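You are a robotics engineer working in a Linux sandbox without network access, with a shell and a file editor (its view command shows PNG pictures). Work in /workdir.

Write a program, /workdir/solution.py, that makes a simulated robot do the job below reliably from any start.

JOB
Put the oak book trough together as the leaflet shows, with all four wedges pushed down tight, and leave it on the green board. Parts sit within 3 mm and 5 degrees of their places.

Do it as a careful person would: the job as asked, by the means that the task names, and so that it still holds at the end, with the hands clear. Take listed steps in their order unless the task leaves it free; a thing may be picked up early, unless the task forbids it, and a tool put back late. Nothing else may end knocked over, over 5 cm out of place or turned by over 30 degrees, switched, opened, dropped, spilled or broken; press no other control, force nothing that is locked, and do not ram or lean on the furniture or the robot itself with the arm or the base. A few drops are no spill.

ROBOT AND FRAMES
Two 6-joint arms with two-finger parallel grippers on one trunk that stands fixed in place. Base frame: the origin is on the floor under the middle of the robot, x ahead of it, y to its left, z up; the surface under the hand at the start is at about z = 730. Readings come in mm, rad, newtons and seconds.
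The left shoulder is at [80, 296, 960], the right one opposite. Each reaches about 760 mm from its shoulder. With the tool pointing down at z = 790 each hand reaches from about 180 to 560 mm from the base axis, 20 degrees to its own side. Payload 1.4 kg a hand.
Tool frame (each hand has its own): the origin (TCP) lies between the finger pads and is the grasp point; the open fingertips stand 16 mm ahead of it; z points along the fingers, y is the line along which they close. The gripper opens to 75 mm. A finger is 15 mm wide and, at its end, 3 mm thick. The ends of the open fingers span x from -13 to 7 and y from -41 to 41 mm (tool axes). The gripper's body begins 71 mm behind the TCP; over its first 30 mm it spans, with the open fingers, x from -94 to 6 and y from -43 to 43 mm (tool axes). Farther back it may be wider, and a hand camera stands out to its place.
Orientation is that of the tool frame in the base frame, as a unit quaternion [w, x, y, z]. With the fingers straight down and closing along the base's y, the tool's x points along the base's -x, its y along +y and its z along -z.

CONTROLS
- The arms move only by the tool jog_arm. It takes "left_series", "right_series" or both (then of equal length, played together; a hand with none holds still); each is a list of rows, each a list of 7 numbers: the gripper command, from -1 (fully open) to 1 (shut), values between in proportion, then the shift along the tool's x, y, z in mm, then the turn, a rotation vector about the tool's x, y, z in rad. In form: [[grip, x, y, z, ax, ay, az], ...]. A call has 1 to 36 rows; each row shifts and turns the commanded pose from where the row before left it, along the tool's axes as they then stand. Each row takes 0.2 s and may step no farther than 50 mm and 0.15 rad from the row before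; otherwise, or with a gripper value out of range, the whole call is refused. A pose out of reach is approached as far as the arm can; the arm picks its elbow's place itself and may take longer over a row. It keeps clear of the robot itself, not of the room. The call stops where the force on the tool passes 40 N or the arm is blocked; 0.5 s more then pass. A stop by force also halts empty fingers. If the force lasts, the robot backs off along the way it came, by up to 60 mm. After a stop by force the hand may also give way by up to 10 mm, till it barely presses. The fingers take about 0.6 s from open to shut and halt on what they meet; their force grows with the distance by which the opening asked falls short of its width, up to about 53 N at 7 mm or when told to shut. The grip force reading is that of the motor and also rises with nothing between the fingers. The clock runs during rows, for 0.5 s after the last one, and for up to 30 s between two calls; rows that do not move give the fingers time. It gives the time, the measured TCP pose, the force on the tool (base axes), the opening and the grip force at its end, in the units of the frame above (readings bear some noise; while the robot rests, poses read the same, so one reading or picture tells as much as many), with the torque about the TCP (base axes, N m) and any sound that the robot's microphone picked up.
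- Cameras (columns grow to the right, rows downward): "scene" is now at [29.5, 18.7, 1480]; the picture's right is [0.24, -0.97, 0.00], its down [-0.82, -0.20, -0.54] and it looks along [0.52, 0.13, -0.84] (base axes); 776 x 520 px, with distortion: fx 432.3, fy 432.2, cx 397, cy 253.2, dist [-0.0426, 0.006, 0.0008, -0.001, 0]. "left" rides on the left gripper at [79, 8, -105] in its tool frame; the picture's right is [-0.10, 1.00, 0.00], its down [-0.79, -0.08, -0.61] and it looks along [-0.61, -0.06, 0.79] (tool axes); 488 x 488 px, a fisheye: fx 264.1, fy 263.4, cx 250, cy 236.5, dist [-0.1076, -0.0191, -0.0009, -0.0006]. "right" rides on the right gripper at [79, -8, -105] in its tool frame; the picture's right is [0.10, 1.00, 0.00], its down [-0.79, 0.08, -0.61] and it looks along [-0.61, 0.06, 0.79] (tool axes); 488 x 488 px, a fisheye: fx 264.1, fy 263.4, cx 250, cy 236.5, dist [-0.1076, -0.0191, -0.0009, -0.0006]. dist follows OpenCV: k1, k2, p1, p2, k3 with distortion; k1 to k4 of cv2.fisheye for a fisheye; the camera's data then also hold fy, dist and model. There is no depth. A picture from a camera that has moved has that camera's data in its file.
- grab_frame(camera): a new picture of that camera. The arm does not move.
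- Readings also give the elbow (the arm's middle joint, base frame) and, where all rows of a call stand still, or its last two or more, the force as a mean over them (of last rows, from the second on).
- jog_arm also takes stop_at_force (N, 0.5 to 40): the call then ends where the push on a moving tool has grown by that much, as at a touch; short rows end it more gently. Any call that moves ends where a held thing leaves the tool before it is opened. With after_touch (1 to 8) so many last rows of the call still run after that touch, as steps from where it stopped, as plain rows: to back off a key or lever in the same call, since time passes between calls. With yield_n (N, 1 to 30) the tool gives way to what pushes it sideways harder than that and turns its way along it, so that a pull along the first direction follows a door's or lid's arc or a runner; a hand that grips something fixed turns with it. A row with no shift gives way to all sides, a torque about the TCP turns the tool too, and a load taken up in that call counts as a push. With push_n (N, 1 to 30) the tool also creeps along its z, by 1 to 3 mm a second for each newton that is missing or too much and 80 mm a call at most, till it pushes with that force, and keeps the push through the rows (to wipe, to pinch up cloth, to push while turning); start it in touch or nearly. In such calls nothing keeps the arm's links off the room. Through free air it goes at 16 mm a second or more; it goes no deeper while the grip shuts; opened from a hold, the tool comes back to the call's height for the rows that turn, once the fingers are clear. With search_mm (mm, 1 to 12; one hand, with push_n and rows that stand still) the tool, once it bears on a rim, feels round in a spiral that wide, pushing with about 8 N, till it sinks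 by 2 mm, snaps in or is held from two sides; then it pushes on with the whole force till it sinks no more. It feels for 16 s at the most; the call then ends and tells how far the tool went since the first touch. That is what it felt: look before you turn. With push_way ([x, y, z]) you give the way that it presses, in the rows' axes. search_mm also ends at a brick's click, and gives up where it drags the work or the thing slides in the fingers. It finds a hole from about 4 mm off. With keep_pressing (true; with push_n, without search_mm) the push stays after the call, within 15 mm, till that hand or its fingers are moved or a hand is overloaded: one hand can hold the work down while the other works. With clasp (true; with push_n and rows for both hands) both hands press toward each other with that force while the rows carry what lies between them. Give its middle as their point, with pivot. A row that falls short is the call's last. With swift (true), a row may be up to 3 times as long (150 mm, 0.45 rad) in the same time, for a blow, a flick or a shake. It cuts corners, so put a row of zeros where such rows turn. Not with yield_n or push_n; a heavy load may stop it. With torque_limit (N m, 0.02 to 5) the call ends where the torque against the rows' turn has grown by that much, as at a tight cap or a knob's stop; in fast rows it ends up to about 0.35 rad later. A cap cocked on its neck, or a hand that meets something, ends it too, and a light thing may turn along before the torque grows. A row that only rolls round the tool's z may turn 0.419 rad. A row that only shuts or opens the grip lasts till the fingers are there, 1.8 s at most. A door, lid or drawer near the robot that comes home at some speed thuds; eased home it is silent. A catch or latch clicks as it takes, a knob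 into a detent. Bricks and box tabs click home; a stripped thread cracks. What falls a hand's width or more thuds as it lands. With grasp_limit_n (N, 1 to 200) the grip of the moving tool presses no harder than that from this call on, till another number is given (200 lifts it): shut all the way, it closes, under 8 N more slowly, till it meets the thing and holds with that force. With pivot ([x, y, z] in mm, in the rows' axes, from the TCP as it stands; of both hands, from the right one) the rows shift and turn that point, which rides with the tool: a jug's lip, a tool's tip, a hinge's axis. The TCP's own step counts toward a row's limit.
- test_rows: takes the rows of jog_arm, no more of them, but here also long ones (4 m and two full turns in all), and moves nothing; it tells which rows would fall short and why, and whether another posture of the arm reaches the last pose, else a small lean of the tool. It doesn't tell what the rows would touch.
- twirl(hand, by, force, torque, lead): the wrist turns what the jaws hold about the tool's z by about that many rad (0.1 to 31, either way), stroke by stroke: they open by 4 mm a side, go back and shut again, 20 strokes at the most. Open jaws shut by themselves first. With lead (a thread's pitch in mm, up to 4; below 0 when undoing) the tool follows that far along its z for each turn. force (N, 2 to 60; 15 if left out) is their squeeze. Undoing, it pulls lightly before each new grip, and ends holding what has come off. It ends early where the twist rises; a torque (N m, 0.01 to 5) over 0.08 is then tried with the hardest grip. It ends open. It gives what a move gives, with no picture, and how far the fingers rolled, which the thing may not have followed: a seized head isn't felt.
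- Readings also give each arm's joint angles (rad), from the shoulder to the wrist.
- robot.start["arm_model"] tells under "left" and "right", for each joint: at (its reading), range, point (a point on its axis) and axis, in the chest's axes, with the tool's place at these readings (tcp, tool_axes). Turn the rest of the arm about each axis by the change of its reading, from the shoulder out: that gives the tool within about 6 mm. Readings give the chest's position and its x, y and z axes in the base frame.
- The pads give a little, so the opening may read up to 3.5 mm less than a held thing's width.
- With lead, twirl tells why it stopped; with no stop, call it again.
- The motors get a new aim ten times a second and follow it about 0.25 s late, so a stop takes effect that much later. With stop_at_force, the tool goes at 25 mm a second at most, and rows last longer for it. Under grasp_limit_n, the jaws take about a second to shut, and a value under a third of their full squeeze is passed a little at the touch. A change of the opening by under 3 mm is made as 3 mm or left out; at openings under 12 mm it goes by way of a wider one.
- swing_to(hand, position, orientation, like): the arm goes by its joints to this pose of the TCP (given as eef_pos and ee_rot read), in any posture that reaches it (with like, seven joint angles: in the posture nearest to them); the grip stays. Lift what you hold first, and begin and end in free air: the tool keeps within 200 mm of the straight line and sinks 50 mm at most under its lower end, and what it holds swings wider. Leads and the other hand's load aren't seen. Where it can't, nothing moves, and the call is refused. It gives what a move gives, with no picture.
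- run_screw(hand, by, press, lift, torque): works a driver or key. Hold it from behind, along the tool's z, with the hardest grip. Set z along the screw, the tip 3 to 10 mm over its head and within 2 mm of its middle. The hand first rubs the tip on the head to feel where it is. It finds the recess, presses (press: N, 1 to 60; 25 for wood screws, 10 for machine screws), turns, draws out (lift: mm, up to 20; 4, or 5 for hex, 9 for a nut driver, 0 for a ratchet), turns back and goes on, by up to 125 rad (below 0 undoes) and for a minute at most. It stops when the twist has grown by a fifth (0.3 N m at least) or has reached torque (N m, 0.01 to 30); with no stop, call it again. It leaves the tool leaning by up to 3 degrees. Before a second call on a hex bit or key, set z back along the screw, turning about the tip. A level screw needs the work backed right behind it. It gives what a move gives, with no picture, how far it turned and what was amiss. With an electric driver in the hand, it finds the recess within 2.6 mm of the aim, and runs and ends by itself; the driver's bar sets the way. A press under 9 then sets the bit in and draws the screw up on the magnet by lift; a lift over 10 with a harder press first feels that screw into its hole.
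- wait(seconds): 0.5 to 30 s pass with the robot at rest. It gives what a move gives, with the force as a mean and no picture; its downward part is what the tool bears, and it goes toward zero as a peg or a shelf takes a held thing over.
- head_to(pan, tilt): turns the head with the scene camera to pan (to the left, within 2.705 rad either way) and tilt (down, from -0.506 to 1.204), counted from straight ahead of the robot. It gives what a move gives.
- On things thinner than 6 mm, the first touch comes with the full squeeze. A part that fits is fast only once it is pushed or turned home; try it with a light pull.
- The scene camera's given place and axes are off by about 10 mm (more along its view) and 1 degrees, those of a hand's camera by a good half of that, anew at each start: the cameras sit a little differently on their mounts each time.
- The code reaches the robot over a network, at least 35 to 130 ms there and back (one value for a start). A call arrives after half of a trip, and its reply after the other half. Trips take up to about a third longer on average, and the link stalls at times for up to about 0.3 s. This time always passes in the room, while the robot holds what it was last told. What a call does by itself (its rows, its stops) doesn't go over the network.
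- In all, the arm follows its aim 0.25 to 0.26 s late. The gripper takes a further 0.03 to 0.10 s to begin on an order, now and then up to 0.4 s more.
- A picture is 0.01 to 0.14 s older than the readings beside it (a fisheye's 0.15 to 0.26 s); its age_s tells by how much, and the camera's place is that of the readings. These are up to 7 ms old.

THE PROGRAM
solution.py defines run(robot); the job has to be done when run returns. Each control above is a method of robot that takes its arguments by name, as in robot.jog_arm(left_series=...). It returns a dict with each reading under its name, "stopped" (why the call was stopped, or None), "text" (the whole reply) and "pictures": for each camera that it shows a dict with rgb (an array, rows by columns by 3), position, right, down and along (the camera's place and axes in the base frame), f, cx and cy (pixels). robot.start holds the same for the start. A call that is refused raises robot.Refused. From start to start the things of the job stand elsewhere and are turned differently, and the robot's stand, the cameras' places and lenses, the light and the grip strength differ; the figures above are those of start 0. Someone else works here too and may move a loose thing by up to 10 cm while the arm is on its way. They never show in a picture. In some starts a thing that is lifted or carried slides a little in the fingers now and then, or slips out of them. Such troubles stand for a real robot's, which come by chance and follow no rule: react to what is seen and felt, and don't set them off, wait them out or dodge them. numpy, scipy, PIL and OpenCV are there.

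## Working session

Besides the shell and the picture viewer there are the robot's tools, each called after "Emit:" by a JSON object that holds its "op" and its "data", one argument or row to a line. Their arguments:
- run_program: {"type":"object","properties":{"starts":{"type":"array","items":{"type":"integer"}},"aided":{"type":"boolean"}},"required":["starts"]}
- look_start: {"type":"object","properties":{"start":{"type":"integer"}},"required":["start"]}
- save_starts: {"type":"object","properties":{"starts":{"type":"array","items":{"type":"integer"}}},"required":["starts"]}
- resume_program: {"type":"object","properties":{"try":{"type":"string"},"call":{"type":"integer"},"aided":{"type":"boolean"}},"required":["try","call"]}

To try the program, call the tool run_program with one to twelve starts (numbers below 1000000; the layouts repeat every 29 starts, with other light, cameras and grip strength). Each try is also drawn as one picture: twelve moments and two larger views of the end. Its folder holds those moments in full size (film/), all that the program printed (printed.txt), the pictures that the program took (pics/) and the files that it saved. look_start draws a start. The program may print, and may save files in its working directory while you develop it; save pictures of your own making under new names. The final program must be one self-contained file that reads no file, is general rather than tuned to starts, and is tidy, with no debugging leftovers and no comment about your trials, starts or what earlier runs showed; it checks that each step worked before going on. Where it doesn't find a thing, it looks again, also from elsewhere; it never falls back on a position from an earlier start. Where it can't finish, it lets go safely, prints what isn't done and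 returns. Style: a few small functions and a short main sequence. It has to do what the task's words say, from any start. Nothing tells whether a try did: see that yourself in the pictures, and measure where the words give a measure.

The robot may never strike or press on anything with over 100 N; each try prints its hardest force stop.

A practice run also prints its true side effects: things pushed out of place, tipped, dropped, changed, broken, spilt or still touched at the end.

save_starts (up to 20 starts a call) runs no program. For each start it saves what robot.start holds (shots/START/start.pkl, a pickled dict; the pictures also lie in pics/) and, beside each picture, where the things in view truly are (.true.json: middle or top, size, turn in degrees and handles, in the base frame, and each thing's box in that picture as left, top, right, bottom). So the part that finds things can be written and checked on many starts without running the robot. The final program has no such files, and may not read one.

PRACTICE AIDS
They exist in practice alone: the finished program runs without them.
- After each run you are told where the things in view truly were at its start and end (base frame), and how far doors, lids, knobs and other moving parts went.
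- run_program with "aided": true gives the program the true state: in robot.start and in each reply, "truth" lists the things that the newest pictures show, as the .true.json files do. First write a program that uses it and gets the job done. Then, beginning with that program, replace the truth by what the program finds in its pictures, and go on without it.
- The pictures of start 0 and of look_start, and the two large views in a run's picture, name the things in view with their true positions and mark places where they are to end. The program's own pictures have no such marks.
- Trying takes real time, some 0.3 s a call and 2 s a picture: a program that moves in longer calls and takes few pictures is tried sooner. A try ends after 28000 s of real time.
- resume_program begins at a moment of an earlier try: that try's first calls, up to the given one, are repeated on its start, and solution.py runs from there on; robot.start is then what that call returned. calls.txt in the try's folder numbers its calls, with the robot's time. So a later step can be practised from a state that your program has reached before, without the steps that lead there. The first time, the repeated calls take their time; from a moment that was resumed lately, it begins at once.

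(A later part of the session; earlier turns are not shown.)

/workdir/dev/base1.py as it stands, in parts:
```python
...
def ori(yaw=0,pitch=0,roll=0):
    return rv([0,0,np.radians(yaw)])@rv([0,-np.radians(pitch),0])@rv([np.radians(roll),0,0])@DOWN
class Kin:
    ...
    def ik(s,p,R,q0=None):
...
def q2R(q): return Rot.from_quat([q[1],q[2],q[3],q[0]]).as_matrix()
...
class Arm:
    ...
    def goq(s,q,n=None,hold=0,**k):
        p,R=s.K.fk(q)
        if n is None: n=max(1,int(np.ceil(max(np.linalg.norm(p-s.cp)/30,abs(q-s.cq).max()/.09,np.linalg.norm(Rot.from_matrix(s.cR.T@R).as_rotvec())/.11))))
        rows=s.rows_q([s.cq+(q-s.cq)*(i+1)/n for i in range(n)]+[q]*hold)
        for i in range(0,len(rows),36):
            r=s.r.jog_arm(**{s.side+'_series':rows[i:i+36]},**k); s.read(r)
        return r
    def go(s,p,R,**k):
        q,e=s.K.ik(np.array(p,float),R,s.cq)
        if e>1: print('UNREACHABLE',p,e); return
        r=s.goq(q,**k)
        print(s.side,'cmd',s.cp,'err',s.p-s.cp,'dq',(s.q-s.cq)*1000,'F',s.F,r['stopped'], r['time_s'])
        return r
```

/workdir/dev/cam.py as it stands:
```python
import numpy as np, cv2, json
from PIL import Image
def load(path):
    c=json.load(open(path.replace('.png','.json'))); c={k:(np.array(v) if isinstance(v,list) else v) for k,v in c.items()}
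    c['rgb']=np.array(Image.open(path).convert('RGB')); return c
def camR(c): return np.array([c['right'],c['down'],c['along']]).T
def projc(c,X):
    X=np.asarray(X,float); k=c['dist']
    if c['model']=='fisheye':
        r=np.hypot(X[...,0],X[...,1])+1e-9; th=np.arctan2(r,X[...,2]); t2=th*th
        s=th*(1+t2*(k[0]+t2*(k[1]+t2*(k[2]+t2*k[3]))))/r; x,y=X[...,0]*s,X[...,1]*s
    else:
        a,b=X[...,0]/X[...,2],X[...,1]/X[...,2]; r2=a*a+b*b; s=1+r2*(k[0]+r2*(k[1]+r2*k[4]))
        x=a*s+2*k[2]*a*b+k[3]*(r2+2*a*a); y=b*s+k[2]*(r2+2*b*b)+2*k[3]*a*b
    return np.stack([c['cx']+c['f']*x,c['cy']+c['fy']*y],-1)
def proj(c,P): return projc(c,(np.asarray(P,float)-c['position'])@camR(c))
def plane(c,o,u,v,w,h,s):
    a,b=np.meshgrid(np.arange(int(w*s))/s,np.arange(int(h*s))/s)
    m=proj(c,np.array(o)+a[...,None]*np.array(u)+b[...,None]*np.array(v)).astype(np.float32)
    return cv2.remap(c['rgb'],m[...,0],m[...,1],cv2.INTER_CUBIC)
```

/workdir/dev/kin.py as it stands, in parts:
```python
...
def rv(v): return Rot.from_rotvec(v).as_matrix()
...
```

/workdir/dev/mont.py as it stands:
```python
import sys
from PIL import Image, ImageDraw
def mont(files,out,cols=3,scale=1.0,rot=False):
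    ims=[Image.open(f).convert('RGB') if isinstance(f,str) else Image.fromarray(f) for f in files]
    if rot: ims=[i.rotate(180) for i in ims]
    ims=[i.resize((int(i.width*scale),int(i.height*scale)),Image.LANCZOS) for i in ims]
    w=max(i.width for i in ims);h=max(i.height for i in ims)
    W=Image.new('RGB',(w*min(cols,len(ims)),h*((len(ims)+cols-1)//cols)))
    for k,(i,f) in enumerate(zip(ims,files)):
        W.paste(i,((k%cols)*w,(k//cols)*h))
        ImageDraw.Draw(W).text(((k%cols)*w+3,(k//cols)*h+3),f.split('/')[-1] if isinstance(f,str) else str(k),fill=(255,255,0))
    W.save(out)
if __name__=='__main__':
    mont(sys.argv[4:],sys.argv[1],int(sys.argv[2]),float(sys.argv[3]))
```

View /tmp/m.png

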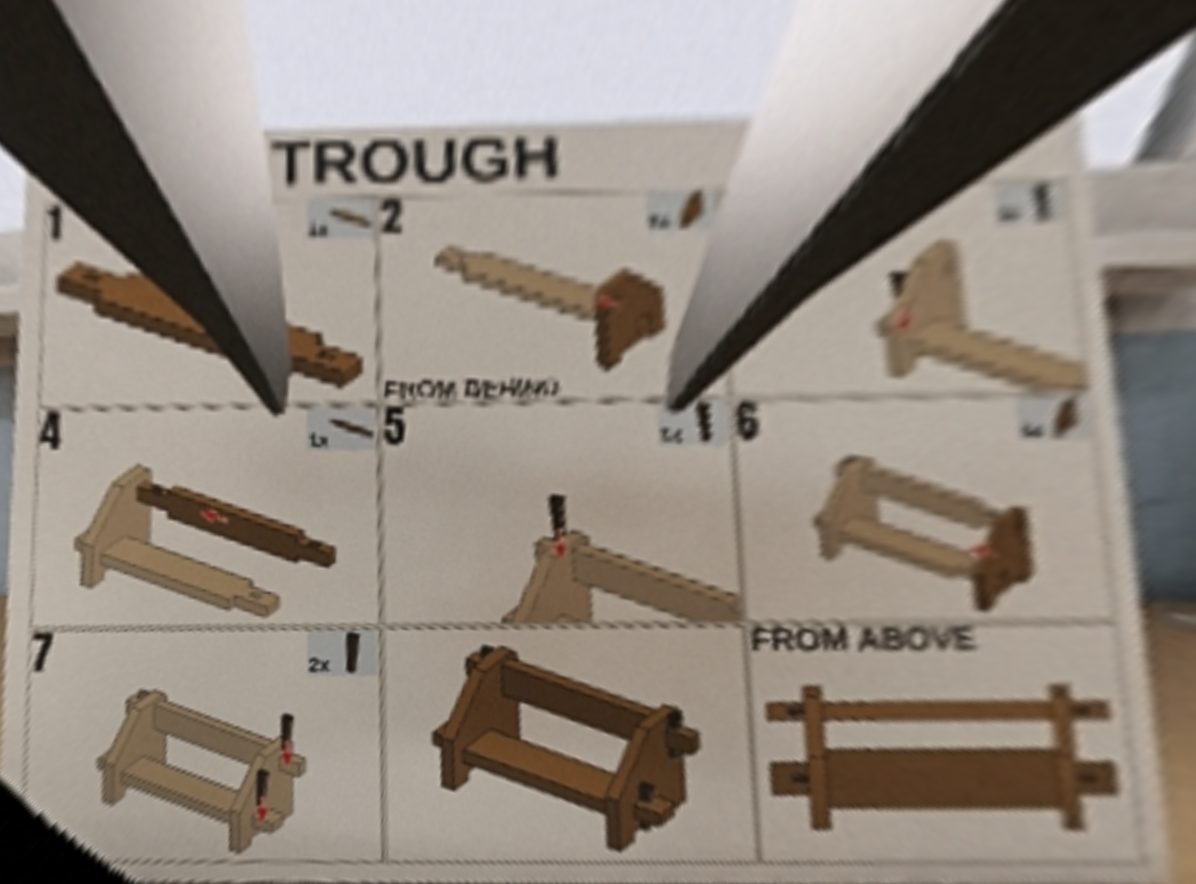

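View /tmp/m2.png

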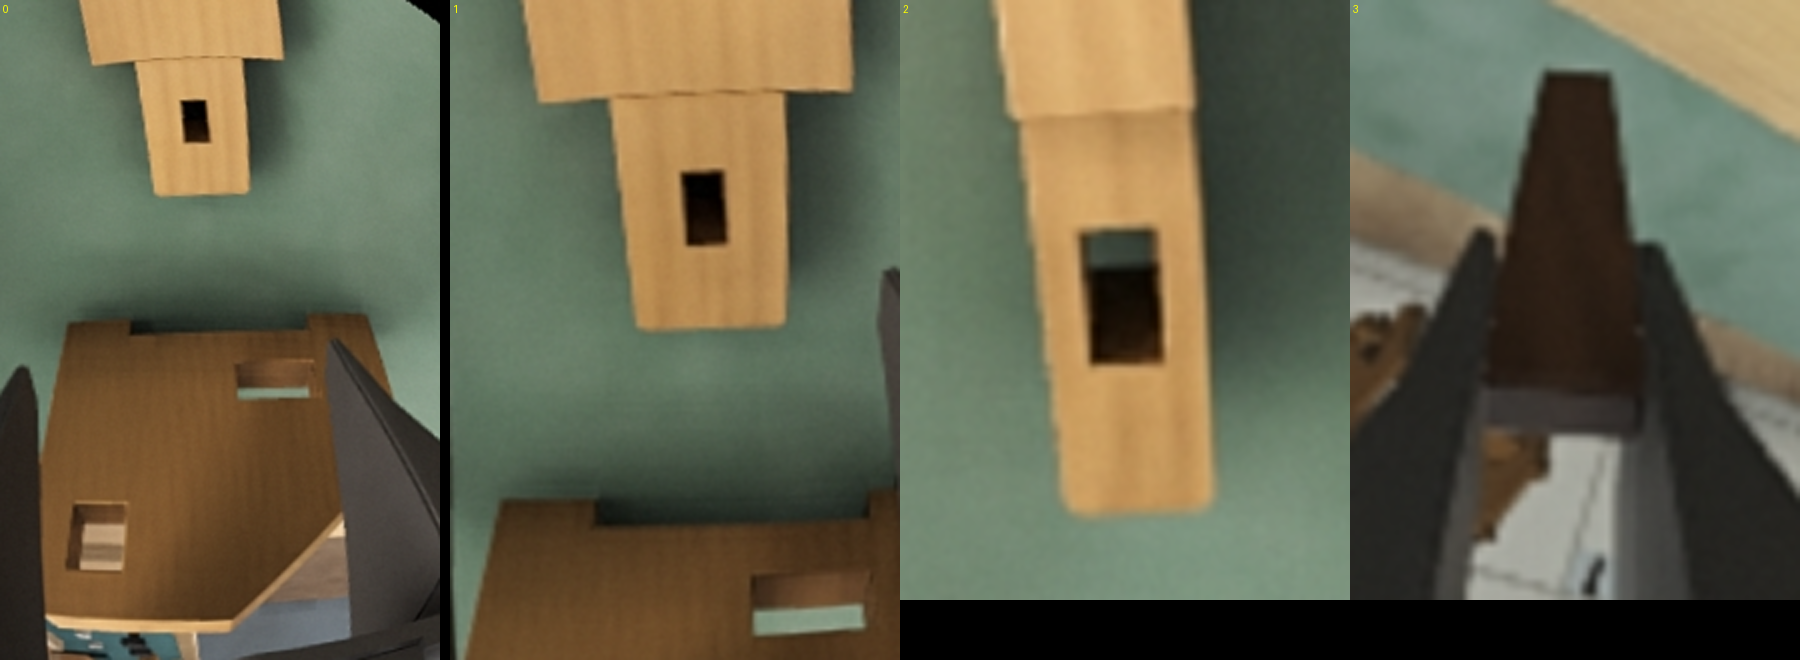

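```bash
cd /workdir; python3 - <<'EOF'
import sys; sys.path.insert(0,'/workdir/dev')
from cam import *; from mont import mont
from kin import rv
from scipy.optimize import least_squares
P='/workdir/runs/005_start4/pics/'
c=load(P+'006_left.png')
def px(u,v): return [180+(u+.5)/2-.5,30+(v+.5)/2-.5]
obs=np.array([px(68,322),px(368,315),px(92,65),px(283,60),px(153,195),px(249,192),px(232,620),[450,155]])
def upd(c,x):
    d=dict(c); R=rv(x[3:6])@camR(c); d.update(position=c['position']+x[:3],right=R[:,0],down=R[:,1],along=R[:,2]); return d
def pts(x):
    ys,tw,xt=x[6:9]
    return np.array([[545,212,740],[405,212,740],[508,ys,758],[450,ys,758],[479+tw,140,757],[479-tw,140,757],[xt,212,875],[339,140,777]])
f=lambda x:np.r_[((proj(upd(c,x),pts(x))-obs)*np.array([1]*7+[.3])[:,None]).ravel(),x[:3]/8,x[3:6]/.06]
r=least_squares(f,[0]*6+[88,16,480]); print(r.x,np.round(r.fun,1))
d=upd(c,r.x)
def grid(im,s,step=10):
    im=im.copy()
    for k in range(0,im.shape[1],int(step*s)): im[:, k]=im[:, k]*.6+np.array([0,0,100])
    for k in range(0,im.shape[0],int(step*s)): im[k]=im[k]*.6+np.array([0,0,100])
    return im
a=grid(plane(d,[395,212,880],[1,0,0],[0,0,-1],160,150,5),5)
b=grid(plane(d,[439,150,757],[1,0,0],[0,-1,0],80,80,9),9)
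mont([np.clip(a*1.6,0,255).astype(np.uint8),b],'/tmp/m.png',2)
EOF
```

```text
[  2.41   8.62  -6.75   0.    -0.08  -0.03  86.83  16.41 473.11] [-0.5 -0.  -0.4 -0.2  0.1  0.4 -0.6 -0.4  0.6  0.1  0.6  0.  -0.  -0.1  0.5  0.7  0.3  1.1 -0.8  0.  -1.4 -0.5]
```

View /tmp/m.png

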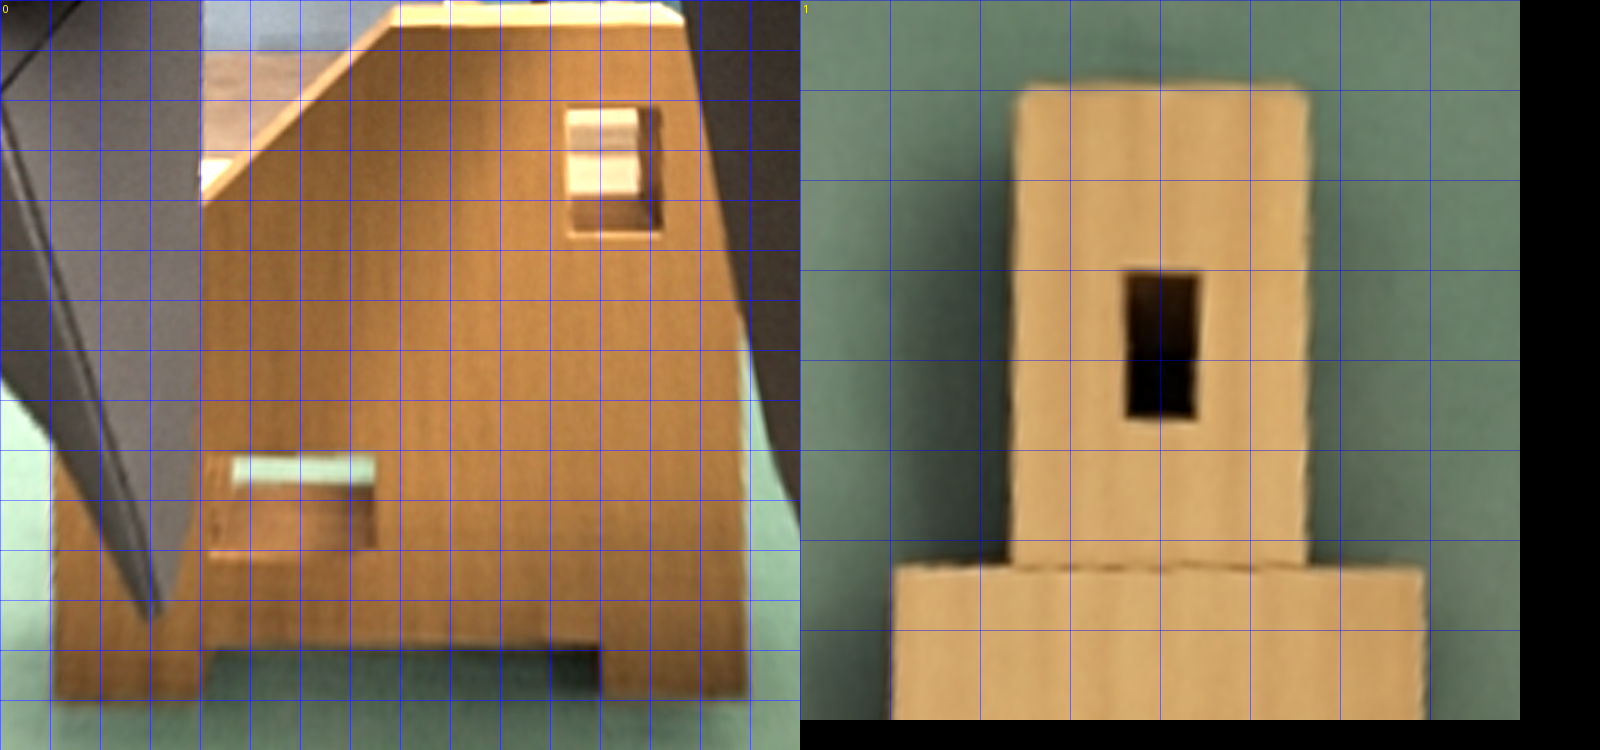

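```bash
cd /workdir; cat dev/base1.py > solution.py; cat >> solution.py <<'EOF'
def run(robot):
    L=Arm(robot,'left'); R=Arm(robot,'right')
    log=[]
    def shot(A):
        robot.wait(seconds=.5)
        r=robot.grab_frame(camera=A.side); log.append((L.last if L.last['time_s']>R.last['time_s'] else R.last,r)); return r
    L.go([400,300,1000],ori(0,10))
    R.go([380,-450,950],ori(45,20))
    R.g=0; R.go([384,-385,830],ori(90,55)); shot(R)
    R.go([384,-359,802],ori(90,55)); shot(R)
    R.g=1; R.goq(R.cq,hold=4); shot(R); print(R.last['right_opening'])
    R.go([384,-359,920],ori(90,55)); shot(R)
    R.go([380,-200,960],ori(45,55))
    R.go([400,-20,960],ori(0,55)); shot(R)
    L.go([380,200,960],ori(-45,50))
    L.go([385,70,950],ori(-90,55)); shot(L)
    L.go([375,100,1000],ori(-90,55)); shot(L)
    L.go([345,130,1000],ori(-90,60)); shot(L)
    L.go([400,150,940],ori(-90,60))
    R.go([400,0,960],ori(90,60)); shot(L)
    for y in [60,40,25,15,5]:
        L.go([400,y,935],ori(-90,60)); shot(L)
        if np.linalg.norm(L.p-L.cp)>20: break
    shot(R); robot.grab_frame(camera='scene')
    pickle.dump(log,open('log.pkl','wb'))
EOF
```

```text
(no output)
```

Emit:
{"op": "run_program", "data": {
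  "starts": [4],
  "aided": true
}}

```text
start 4: the program ran to its end; ended at 47 s after 47 calls; force stops 0; side effects: none; picture: runs/006_start4/film.png
truly, at the start (base frame, mm): green board top [444.0, -24.0, 740.0], turned -90.0 degrees; trough shelf middle [479.0, -24.0, 749.0], turned -90.0 degrees; trough rail middle [339.0, -24.0, 762.0], turned -90.0 degrees; trough end middle [475.0, 221.0, 808.0], turned -90.0 degrees; dark wedge middle [384.0, -359.0, 777.0], turned -90.0 degrees; dark wedge middle [424.0, -359.0, 777.0], turned -90.0 degrees; trough end middle [474.0, -269.0, 808.0], turned -90.0 degrees; dark wedge middle [464.0, -359.0, 777.0], turned -90.0 degrees; dark wedge middle [504.0, -359.0, 777.0], turned -90.0 degrees; wedge block middle [444.0, -359.0, 755.0], turned -90.0 degrees; split spindle middle [564.0, -635.0, 812.0], turned -90.0 degrees; turned knob middle [575.0, -712.0, 923.0], turned -90.0 degrees; split spindle middle [616.0, -635.0, 812.0], turned 10.0 degrees; spindle middle [575.0, -760.0, 826.0], turned -90.0 degrees; spindle block middle [590.0, -635.0, 741.0], turned -90.0 degrees; top rail middle [575.0, -830.0, 896.0], turned -90.0 degrees
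truly, at the end (base frame, mm): green board top [444.0, -24.0, 740.0], turned -90.0 degrees; trough shelf middle [479.0, -24.0, 749.0], turned -90.0 degrees; trough rail middle [339.0, -24.0, 762.0], turned -90.0 degrees; trough end middle [475.0, 221.0, 808.0], turned -90.0 degrees; dark wedge middle [384.0, -359.0, 777.0], turned -90.0 degrees; dark wedge middle [424.0, -359.0, 777.0], turned -90.0 degrees; trough end middle [474.0, -269.0, 808.0], turned -90.0 degrees; dark wedge middle [464.0, -359.0, 777.0], turned -90.0 degrees; dark wedge middle [504.0, -359.0, 777.0], turned -90.0 degrees; book trough parts board middle [444.0, -24.0, 735.0], turned -90.0 degrees; book trough leaflet middle [749.0, 7.0, 863.0], turned -85.0 degrees; wedge block middle [444.0, -359.0, 755.0], turned -90.0 degrees
left cmd [399.96 300.   999.98] err [-5.36  4.    2.92] dq [ -8.98 -12.91   5.55  16.36   0.26 -29.9 ] F [-6.8 -0.6 -3.4] None 1.8
right cmd [ 380. -450.  950.] err [-2.1 -3.4 -4.5] dq [ -2.76  25.92 -17.06  14.5   18.55  22.4 ] F [ 6.2 -4.1  1.4] None 4.0
UNREACHABLE [384, -385, 830] 65.14721673418761
UNREACHABLE [384, -359, 802] 50.88201183225247
0.0
UNREACHABLE [384, -359, 920] 40.473383824778985
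right cmd [ 379.98 -200.    959.99] err [-2.38 -3.8  -7.09] dq [ -0.    12.84  -6.01  31.63  20.51 -20.79] F [4.9 0.  1.8] None 13.2
right cmd [400. -20. 960.] err [-3.9  2.9 -1. ] dq [ -0.36 -14.98  18.25 -14.81 -35.71 -19.64] F [-3.6 -5.1 -1.9] None 16.6
left cmd [380. 200. 960.] err [-0.2  4.1 -4.2] dq [ -4.22  23.1  -24.65  36.81  22.38  20.94] F [4.3 0.4 0.7] None 20.5
left cmd [385.  70. 950.] err [ 1.9  2.4 -1.5] dq [  1.92 -10.99  15.66 -26.72  27.8   32.59] F [-5.6  0.9 -1.5] None 22.7
left cmd [ 375.  100. 1000.] err [  2.4  -0.5 -11.3] dq [  5.55  20.06  14.08 -30.25  18.23  20.02] F [ 0.3 -2.3 -3.1] None 25.2
left cmd [ 345.  130. 1000.] err [ 4.3  1.8 -3.1] dq [  4.15   6.58  -5.95 -16.13  30.86  27.96] F [ 4.4 -0.5  1.8] None 27.3
left cmd [400. 150. 940.] err [-10.5   2.   -4.2] dq [  3.84 -22.68  35.77  -1.48  20.62  28.62] F [-4.8 -1.9 -0.2] None 29.8
right cmd [400.  -0. 960.] err [-0.2 -2.7  0.3] dq [  4.69 -21.74  22.71 -17.74  36.76  24.41] F [-6.  -0.8 -2.2] None 33.9
left cmd [400.  60. 935.] err [-0.2 -1.6  7.8] dq [ -1.05 -10.45 -11.61  14.92 -13.57 -18.89] F [1.3 0.5 1.6] None 36.7
left cmd [400.  40. 935.] err [-2.6  1.   4.7] dq [ -5.57 -13.05   4.4   11.46 -16.38 -20.05] F [-2.8  1.   1.5] None 38.6
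left cmd [400.  25. 935.] err [-6.   3.1  0.7] dq [ -5.85 -15.55  18.32  10.57 -14.37 -16.97] F [-5.1  2.5 -0.6] None 40.5
left cmd [400.  15. 935.] err [-6.1  3.1  2.2] dq [ -4.04 -21.73  19.62  10.22 -13.63 -12.51] F [-5.7  2.4 -0.3] None 42.4
left cmd [400.   5. 935.] err [-5.8  4.4  1.7] dq [ -6.68 -21.03  19.73  12.52 -10.02 -12.28] F [-5.1  3.1  0.5] None 44.3
```

```bash
cd /workdir/runs/006_start4/pics; ls *.png | tr '\n' ' '; F=$(ls *_left.png | grep -v ^000 | sort); S=$(ls *_scene.png | tail -1); python3 - <<EOF
import sys; sys.path.insert(0,'/workdir/dev')
from mont import mont; from PIL import Image; import numpy as np
F="""$F""".split()
ims=[np.clip(255*(np.array(Image.open(f).convert('RGB'))/255.)**.6,0,255).astype(np.uint8) for f in [F[0],F[1],F[2],F[3],F[-1]]]
ims.append(np.array(Image.open("$S").convert('RGB').crop((280,120,524,364)).resize((488,488),Image.LANCZOS)))
mont(ims,'/tmp/m.png',3)
EOF
```

```text
000_left.png 000_right.png 000_scene.png 005_right.png 007_right.png 010_right.png 013_right.png 018_right.png 023_left.png 026_left.png 030_left.png 035_left.png 038_left.png 042_left.png 045_left.png 048_left.png 052_left.png 054_right.png 055_scene.png 
```

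View /tmp/m.png

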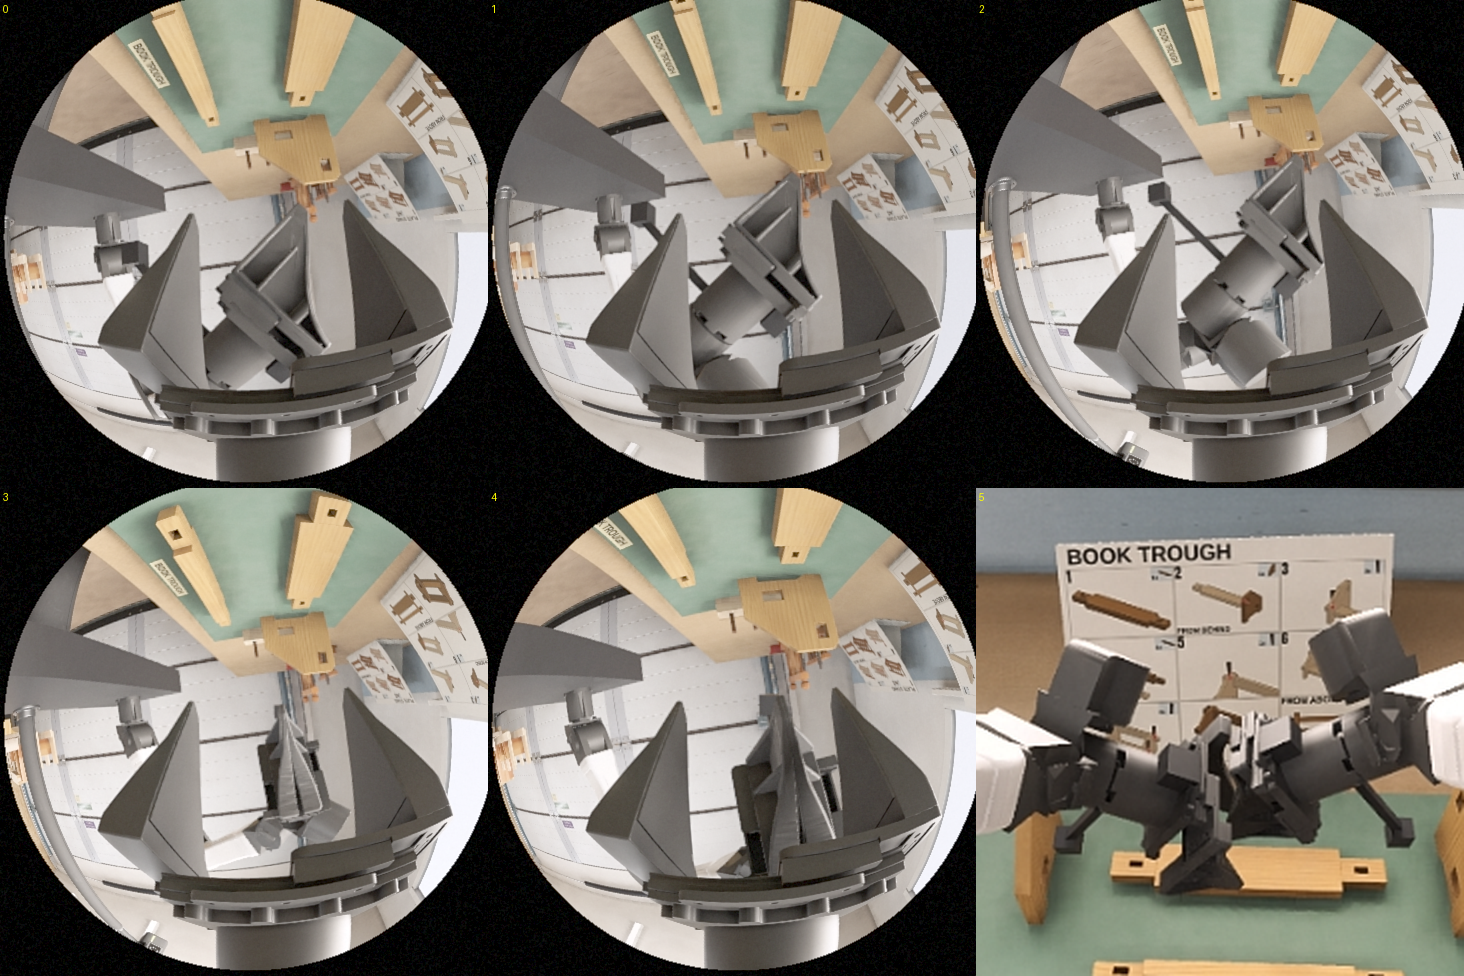

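```bash
cd /workdir; python3 - <<'EOF'
import sys; sys.path.insert(0,'/workdir/dev')
from cam import *; from mont import mont
from base1 import *
log=pickle.load(open('runs/006_start4/log.pkl','rb'))
def grid(im,s,step=10):
    im=im.copy()
    for k in range(0,im.shape[1],int(step*s)): im[:, k]=im[:, k]*.7+np.array([0,0,70])
    for k in range(0,im.shape[0],int(step*s)): im[k]=im[k]*.7+np.array([0,0,70])
    return im
out=[]
for i,w,s in [(5,140,5),(7,280,2.5)]:
    rd,r=log[i]; c=r['pictures']['left']; p=np.array(rd['right_eef_pos']); R=q2R(rd['right_ee_rot'])
    o=p+R@[-w*.75 if i==5 else -140,0,-w+30]
    im=plane(c,o,R[:,0],R[:,2],w,w,s); im=np.clip(255*(im/255.)**.6,0,255).astype(np.uint8)
    out.append(grid(im,s,10 if i==5 else 20))
mont(out,'/tmp/m.png',2)
st=pickle.load(open('/workdir/shots/4/start.pkl','rb'))
K=Kin(st,'right')
def ok(p,R):
    return any(K.ik(np.array(p,float),R,np.array(q0))[1]<1 for q0 in [[0,.3,1.6,.5,1.57,0],[0,-.3,2.5,-.5,1.57,0]])
for p in [(329,-244,790),(336,-335,790),(388,-392,790),(508,-391,790),(542,-390,790),(384,-167,790),(592,-233,790),(588,-172,790)]:
    print(p,'W pitch',[a for a in range(0,90,10) if ok(p,ori(0,a))],'T tilt',[a for a in range(-60,70,10) if ok(p,ori(90,a))])
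for p in [(330,-135,840),(330,-25,840),(490,-135,840),(490,-25,840),(555,-25,920),(555,-135,920),(330,-135,815),(400,-25,885),(555,-25,885)]:
    print(p,'W pitch',[a for a in range(0,90,10) if ok(p,ori(0,a))],'T tilt',[a for a in range(-60,70,10) if ok(p,ori(90,a))])
EOF
```

```text
(329, -244, 790) W pitch [0, 10, 20, 30, 40, 50] T tilt [-60, -50, -40, -30, -20, -10, 0, 10, 20, 30, 40, 50, 60]
(336, -335, 790) W pitch [0, 10, 20, 30, 40, 50] T tilt [-60, -50, -40, -30, -20, -10, 0, 10, 20, 30, 40]
(388, -392, 790) W pitch [0, 10, 20, 30, 40, 50, 60] T tilt [-60, -50, -40, -30, -20, -10, 0, 10, 20, 30]
(508, -391, 790) W pitch [0, 10, 20, 30, 40, 50, 60, 70] T tilt [-60, -50, -40, -30, -20, -10, 0, 10, 20, 30, 40]
(542, -390, 790) W pitch [10, 20, 30, 40, 50, 60, 70, 80] T tilt [-60, -50, -40, -30, -20, -10, 0, 10, 20, 30]
(384, -167, 790) W pitch [0, 10, 20, 30, 40, 50, 60, 70] T tilt [-50, -40, -30, -20, -10, 0, 10, 20, 30, 40, 50, 60]
(592, -233, 790) W pitch [20, 30, 40, 50, 60, 70, 80] T tilt [20, 30, 40]
(588, -172, 790) W pitch [20, 30, 40, 50, 60, 70, 80] T tilt [30, 40, 50, 60]
(330, -135, 840) W pitch [0, 10, 20, 30, 40, 50, 60, 70] T tilt [-40, -30, -20, -10, 0, 10, 20, 30, 40, 50, 60]
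(330, -25, 840) W pitch [0, 10, 20, 30, 40, 50, 60, 70, 80] T tilt [-20, -10, 0, 10, 20, 30, 40, 50, 60]
(490, -135, 840) W pitch [0, 10, 20, 30, 40, 50, 60, 70, 80] T tilt [-20, -10, 0, 10, 20, 30, 40, 50, 60]
(490, -25, 840) W pitch [10, 20, 30, 40, 50, 60, 70, 80] T tilt [10, 20, 30, 40, 50, 60]
(555, -25, 920) W pitch [30, 40, 50, 60, 70, 80] T tilt [50, 60]
(555, -135, 920) W pitch [20, 30, 40, 50, 60, 70, 80] T tilt [40, 50, 60]
(330, -135, 815) W pitch [0, 10, 20, 30, 40, 50, 60, 70] T tilt [-50, -40, -30, -20, -10, 0, 10, 20, 30, 40, 50, 60]
(400, -25, 885) W pitch [0, 10, 20, 30, 40, 50, 60, 70, 80] T tilt [-10, 0, 10, 20, 30, 40, 50, 60]
(555, -25, 885) W pitch [30, 40, 50, 60, 70, 80] T tilt [40, 50, 60]
```

View /tmp/m.png

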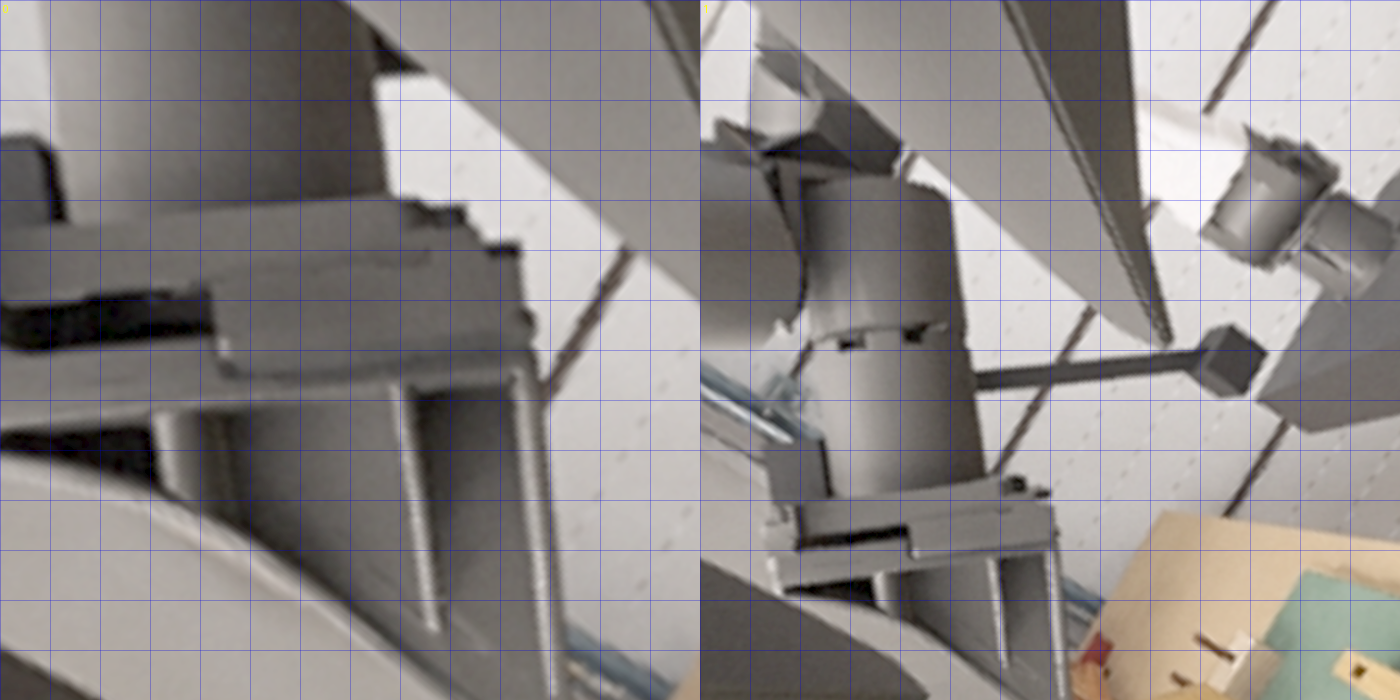

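```bash
cd /workdir; python3 - <<'EOF'
import sys; sys.path.insert(0,'/workdir/dev')
from cam import *; from mont import mont
from base1 import *
log=pickle.load(open('runs/006_start4/log.pkl','rb'))
def grid(im,s,step=10):
    im=im.copy()
    for k in range(0,im.shape[1],int(step*s)): im[:, k]=im[:, k]*.7+np.array([0,0,70])
    for k in range(0,im.shape[0],int(step*s)): im[k]=im[k]*.7+np.array([0,0,70])
    return im
out=[]
for i,w,s in [(5,140,5),(6,140,5)]:
    rd,r=log[i]; c=r['pictures']['left']; p=np.array(rd['right_eef_pos']); R=q2R(rd['right_ee_rot'])
    R=R@rv([0,.075,0])
    o=p+R@[-125,0,-70]
    im=plane(c,o,R[:,0],R[:,2],w,w,s); im=np.clip(255*(im/255.)**.6,0,255).astype(np.uint8)
    out.append(grid(im,s,10))
mont(out,'/tmp/m.png',2)
# mean start picture of the fingers
for side in ['left','right']:
    A=np.array([pickle.load(open(f'shots/{s}/start.pkl','rb'))['pictures'][side]['rgb'][170:290,150:390] for s in range(12)])
    if side=='left': mont([cv2.resize(a,None,fx=2,fy=2,interpolation=cv2.INTER_CUBIC) for a in A],'/tmp/m2.png',3)
for s in range(6):
    p=pickle.load(open(f'shots/{s}/start.pkl','rb'))['pictures']
    print([(c,p[c]['f'],p[c]['cx'],p[c]['cy'],p[c]['rgb'].shape[:2]) for c in p])
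EOF
```

```text
[('scene', 432.3, 397.0, 253.2, (520, 776)), ('right', 264.1, 250.0, 236.5, (488, 488)), ('left', 264.1, 250.0, 236.5, (488, 488))]
[('scene', 395.4, 397.0, 253.2, (520, 776)), ('right', 264.1, 250.0, 236.5, (488, 488)), ('left', 264.1, 250.0, 236.5, (488, 488))]
[('scene', 372.8, 397.0, 253.2, (520, 776)), ('right', 264.1, 250.0, 236.5, (488, 488)), ('left', 264.1, 250.0, 236.5, (488, 488))]
[('scene', 355.6, 397.0, 253.2, (520, 776)), ('right', 264.1, 250.0, 236.5, (488, 488)), ('left', 264.1, 250.0, 236.5, (488, 488))]
[('scene', 350.2, 397.0, 253.2, (520, 776)), ('right', 264.1, 250.0, 236.5, (488, 488)), ('left', 264.1, 250.0, 236.5, (488, 488))]
[('scene', 368.0, 397.0, 253.2, (520, 776)), ('right', 264.1, 250.0, 236.5, (488, 488)), ('left', 264.1, 250.0, 236.5, (488, 488))]
```

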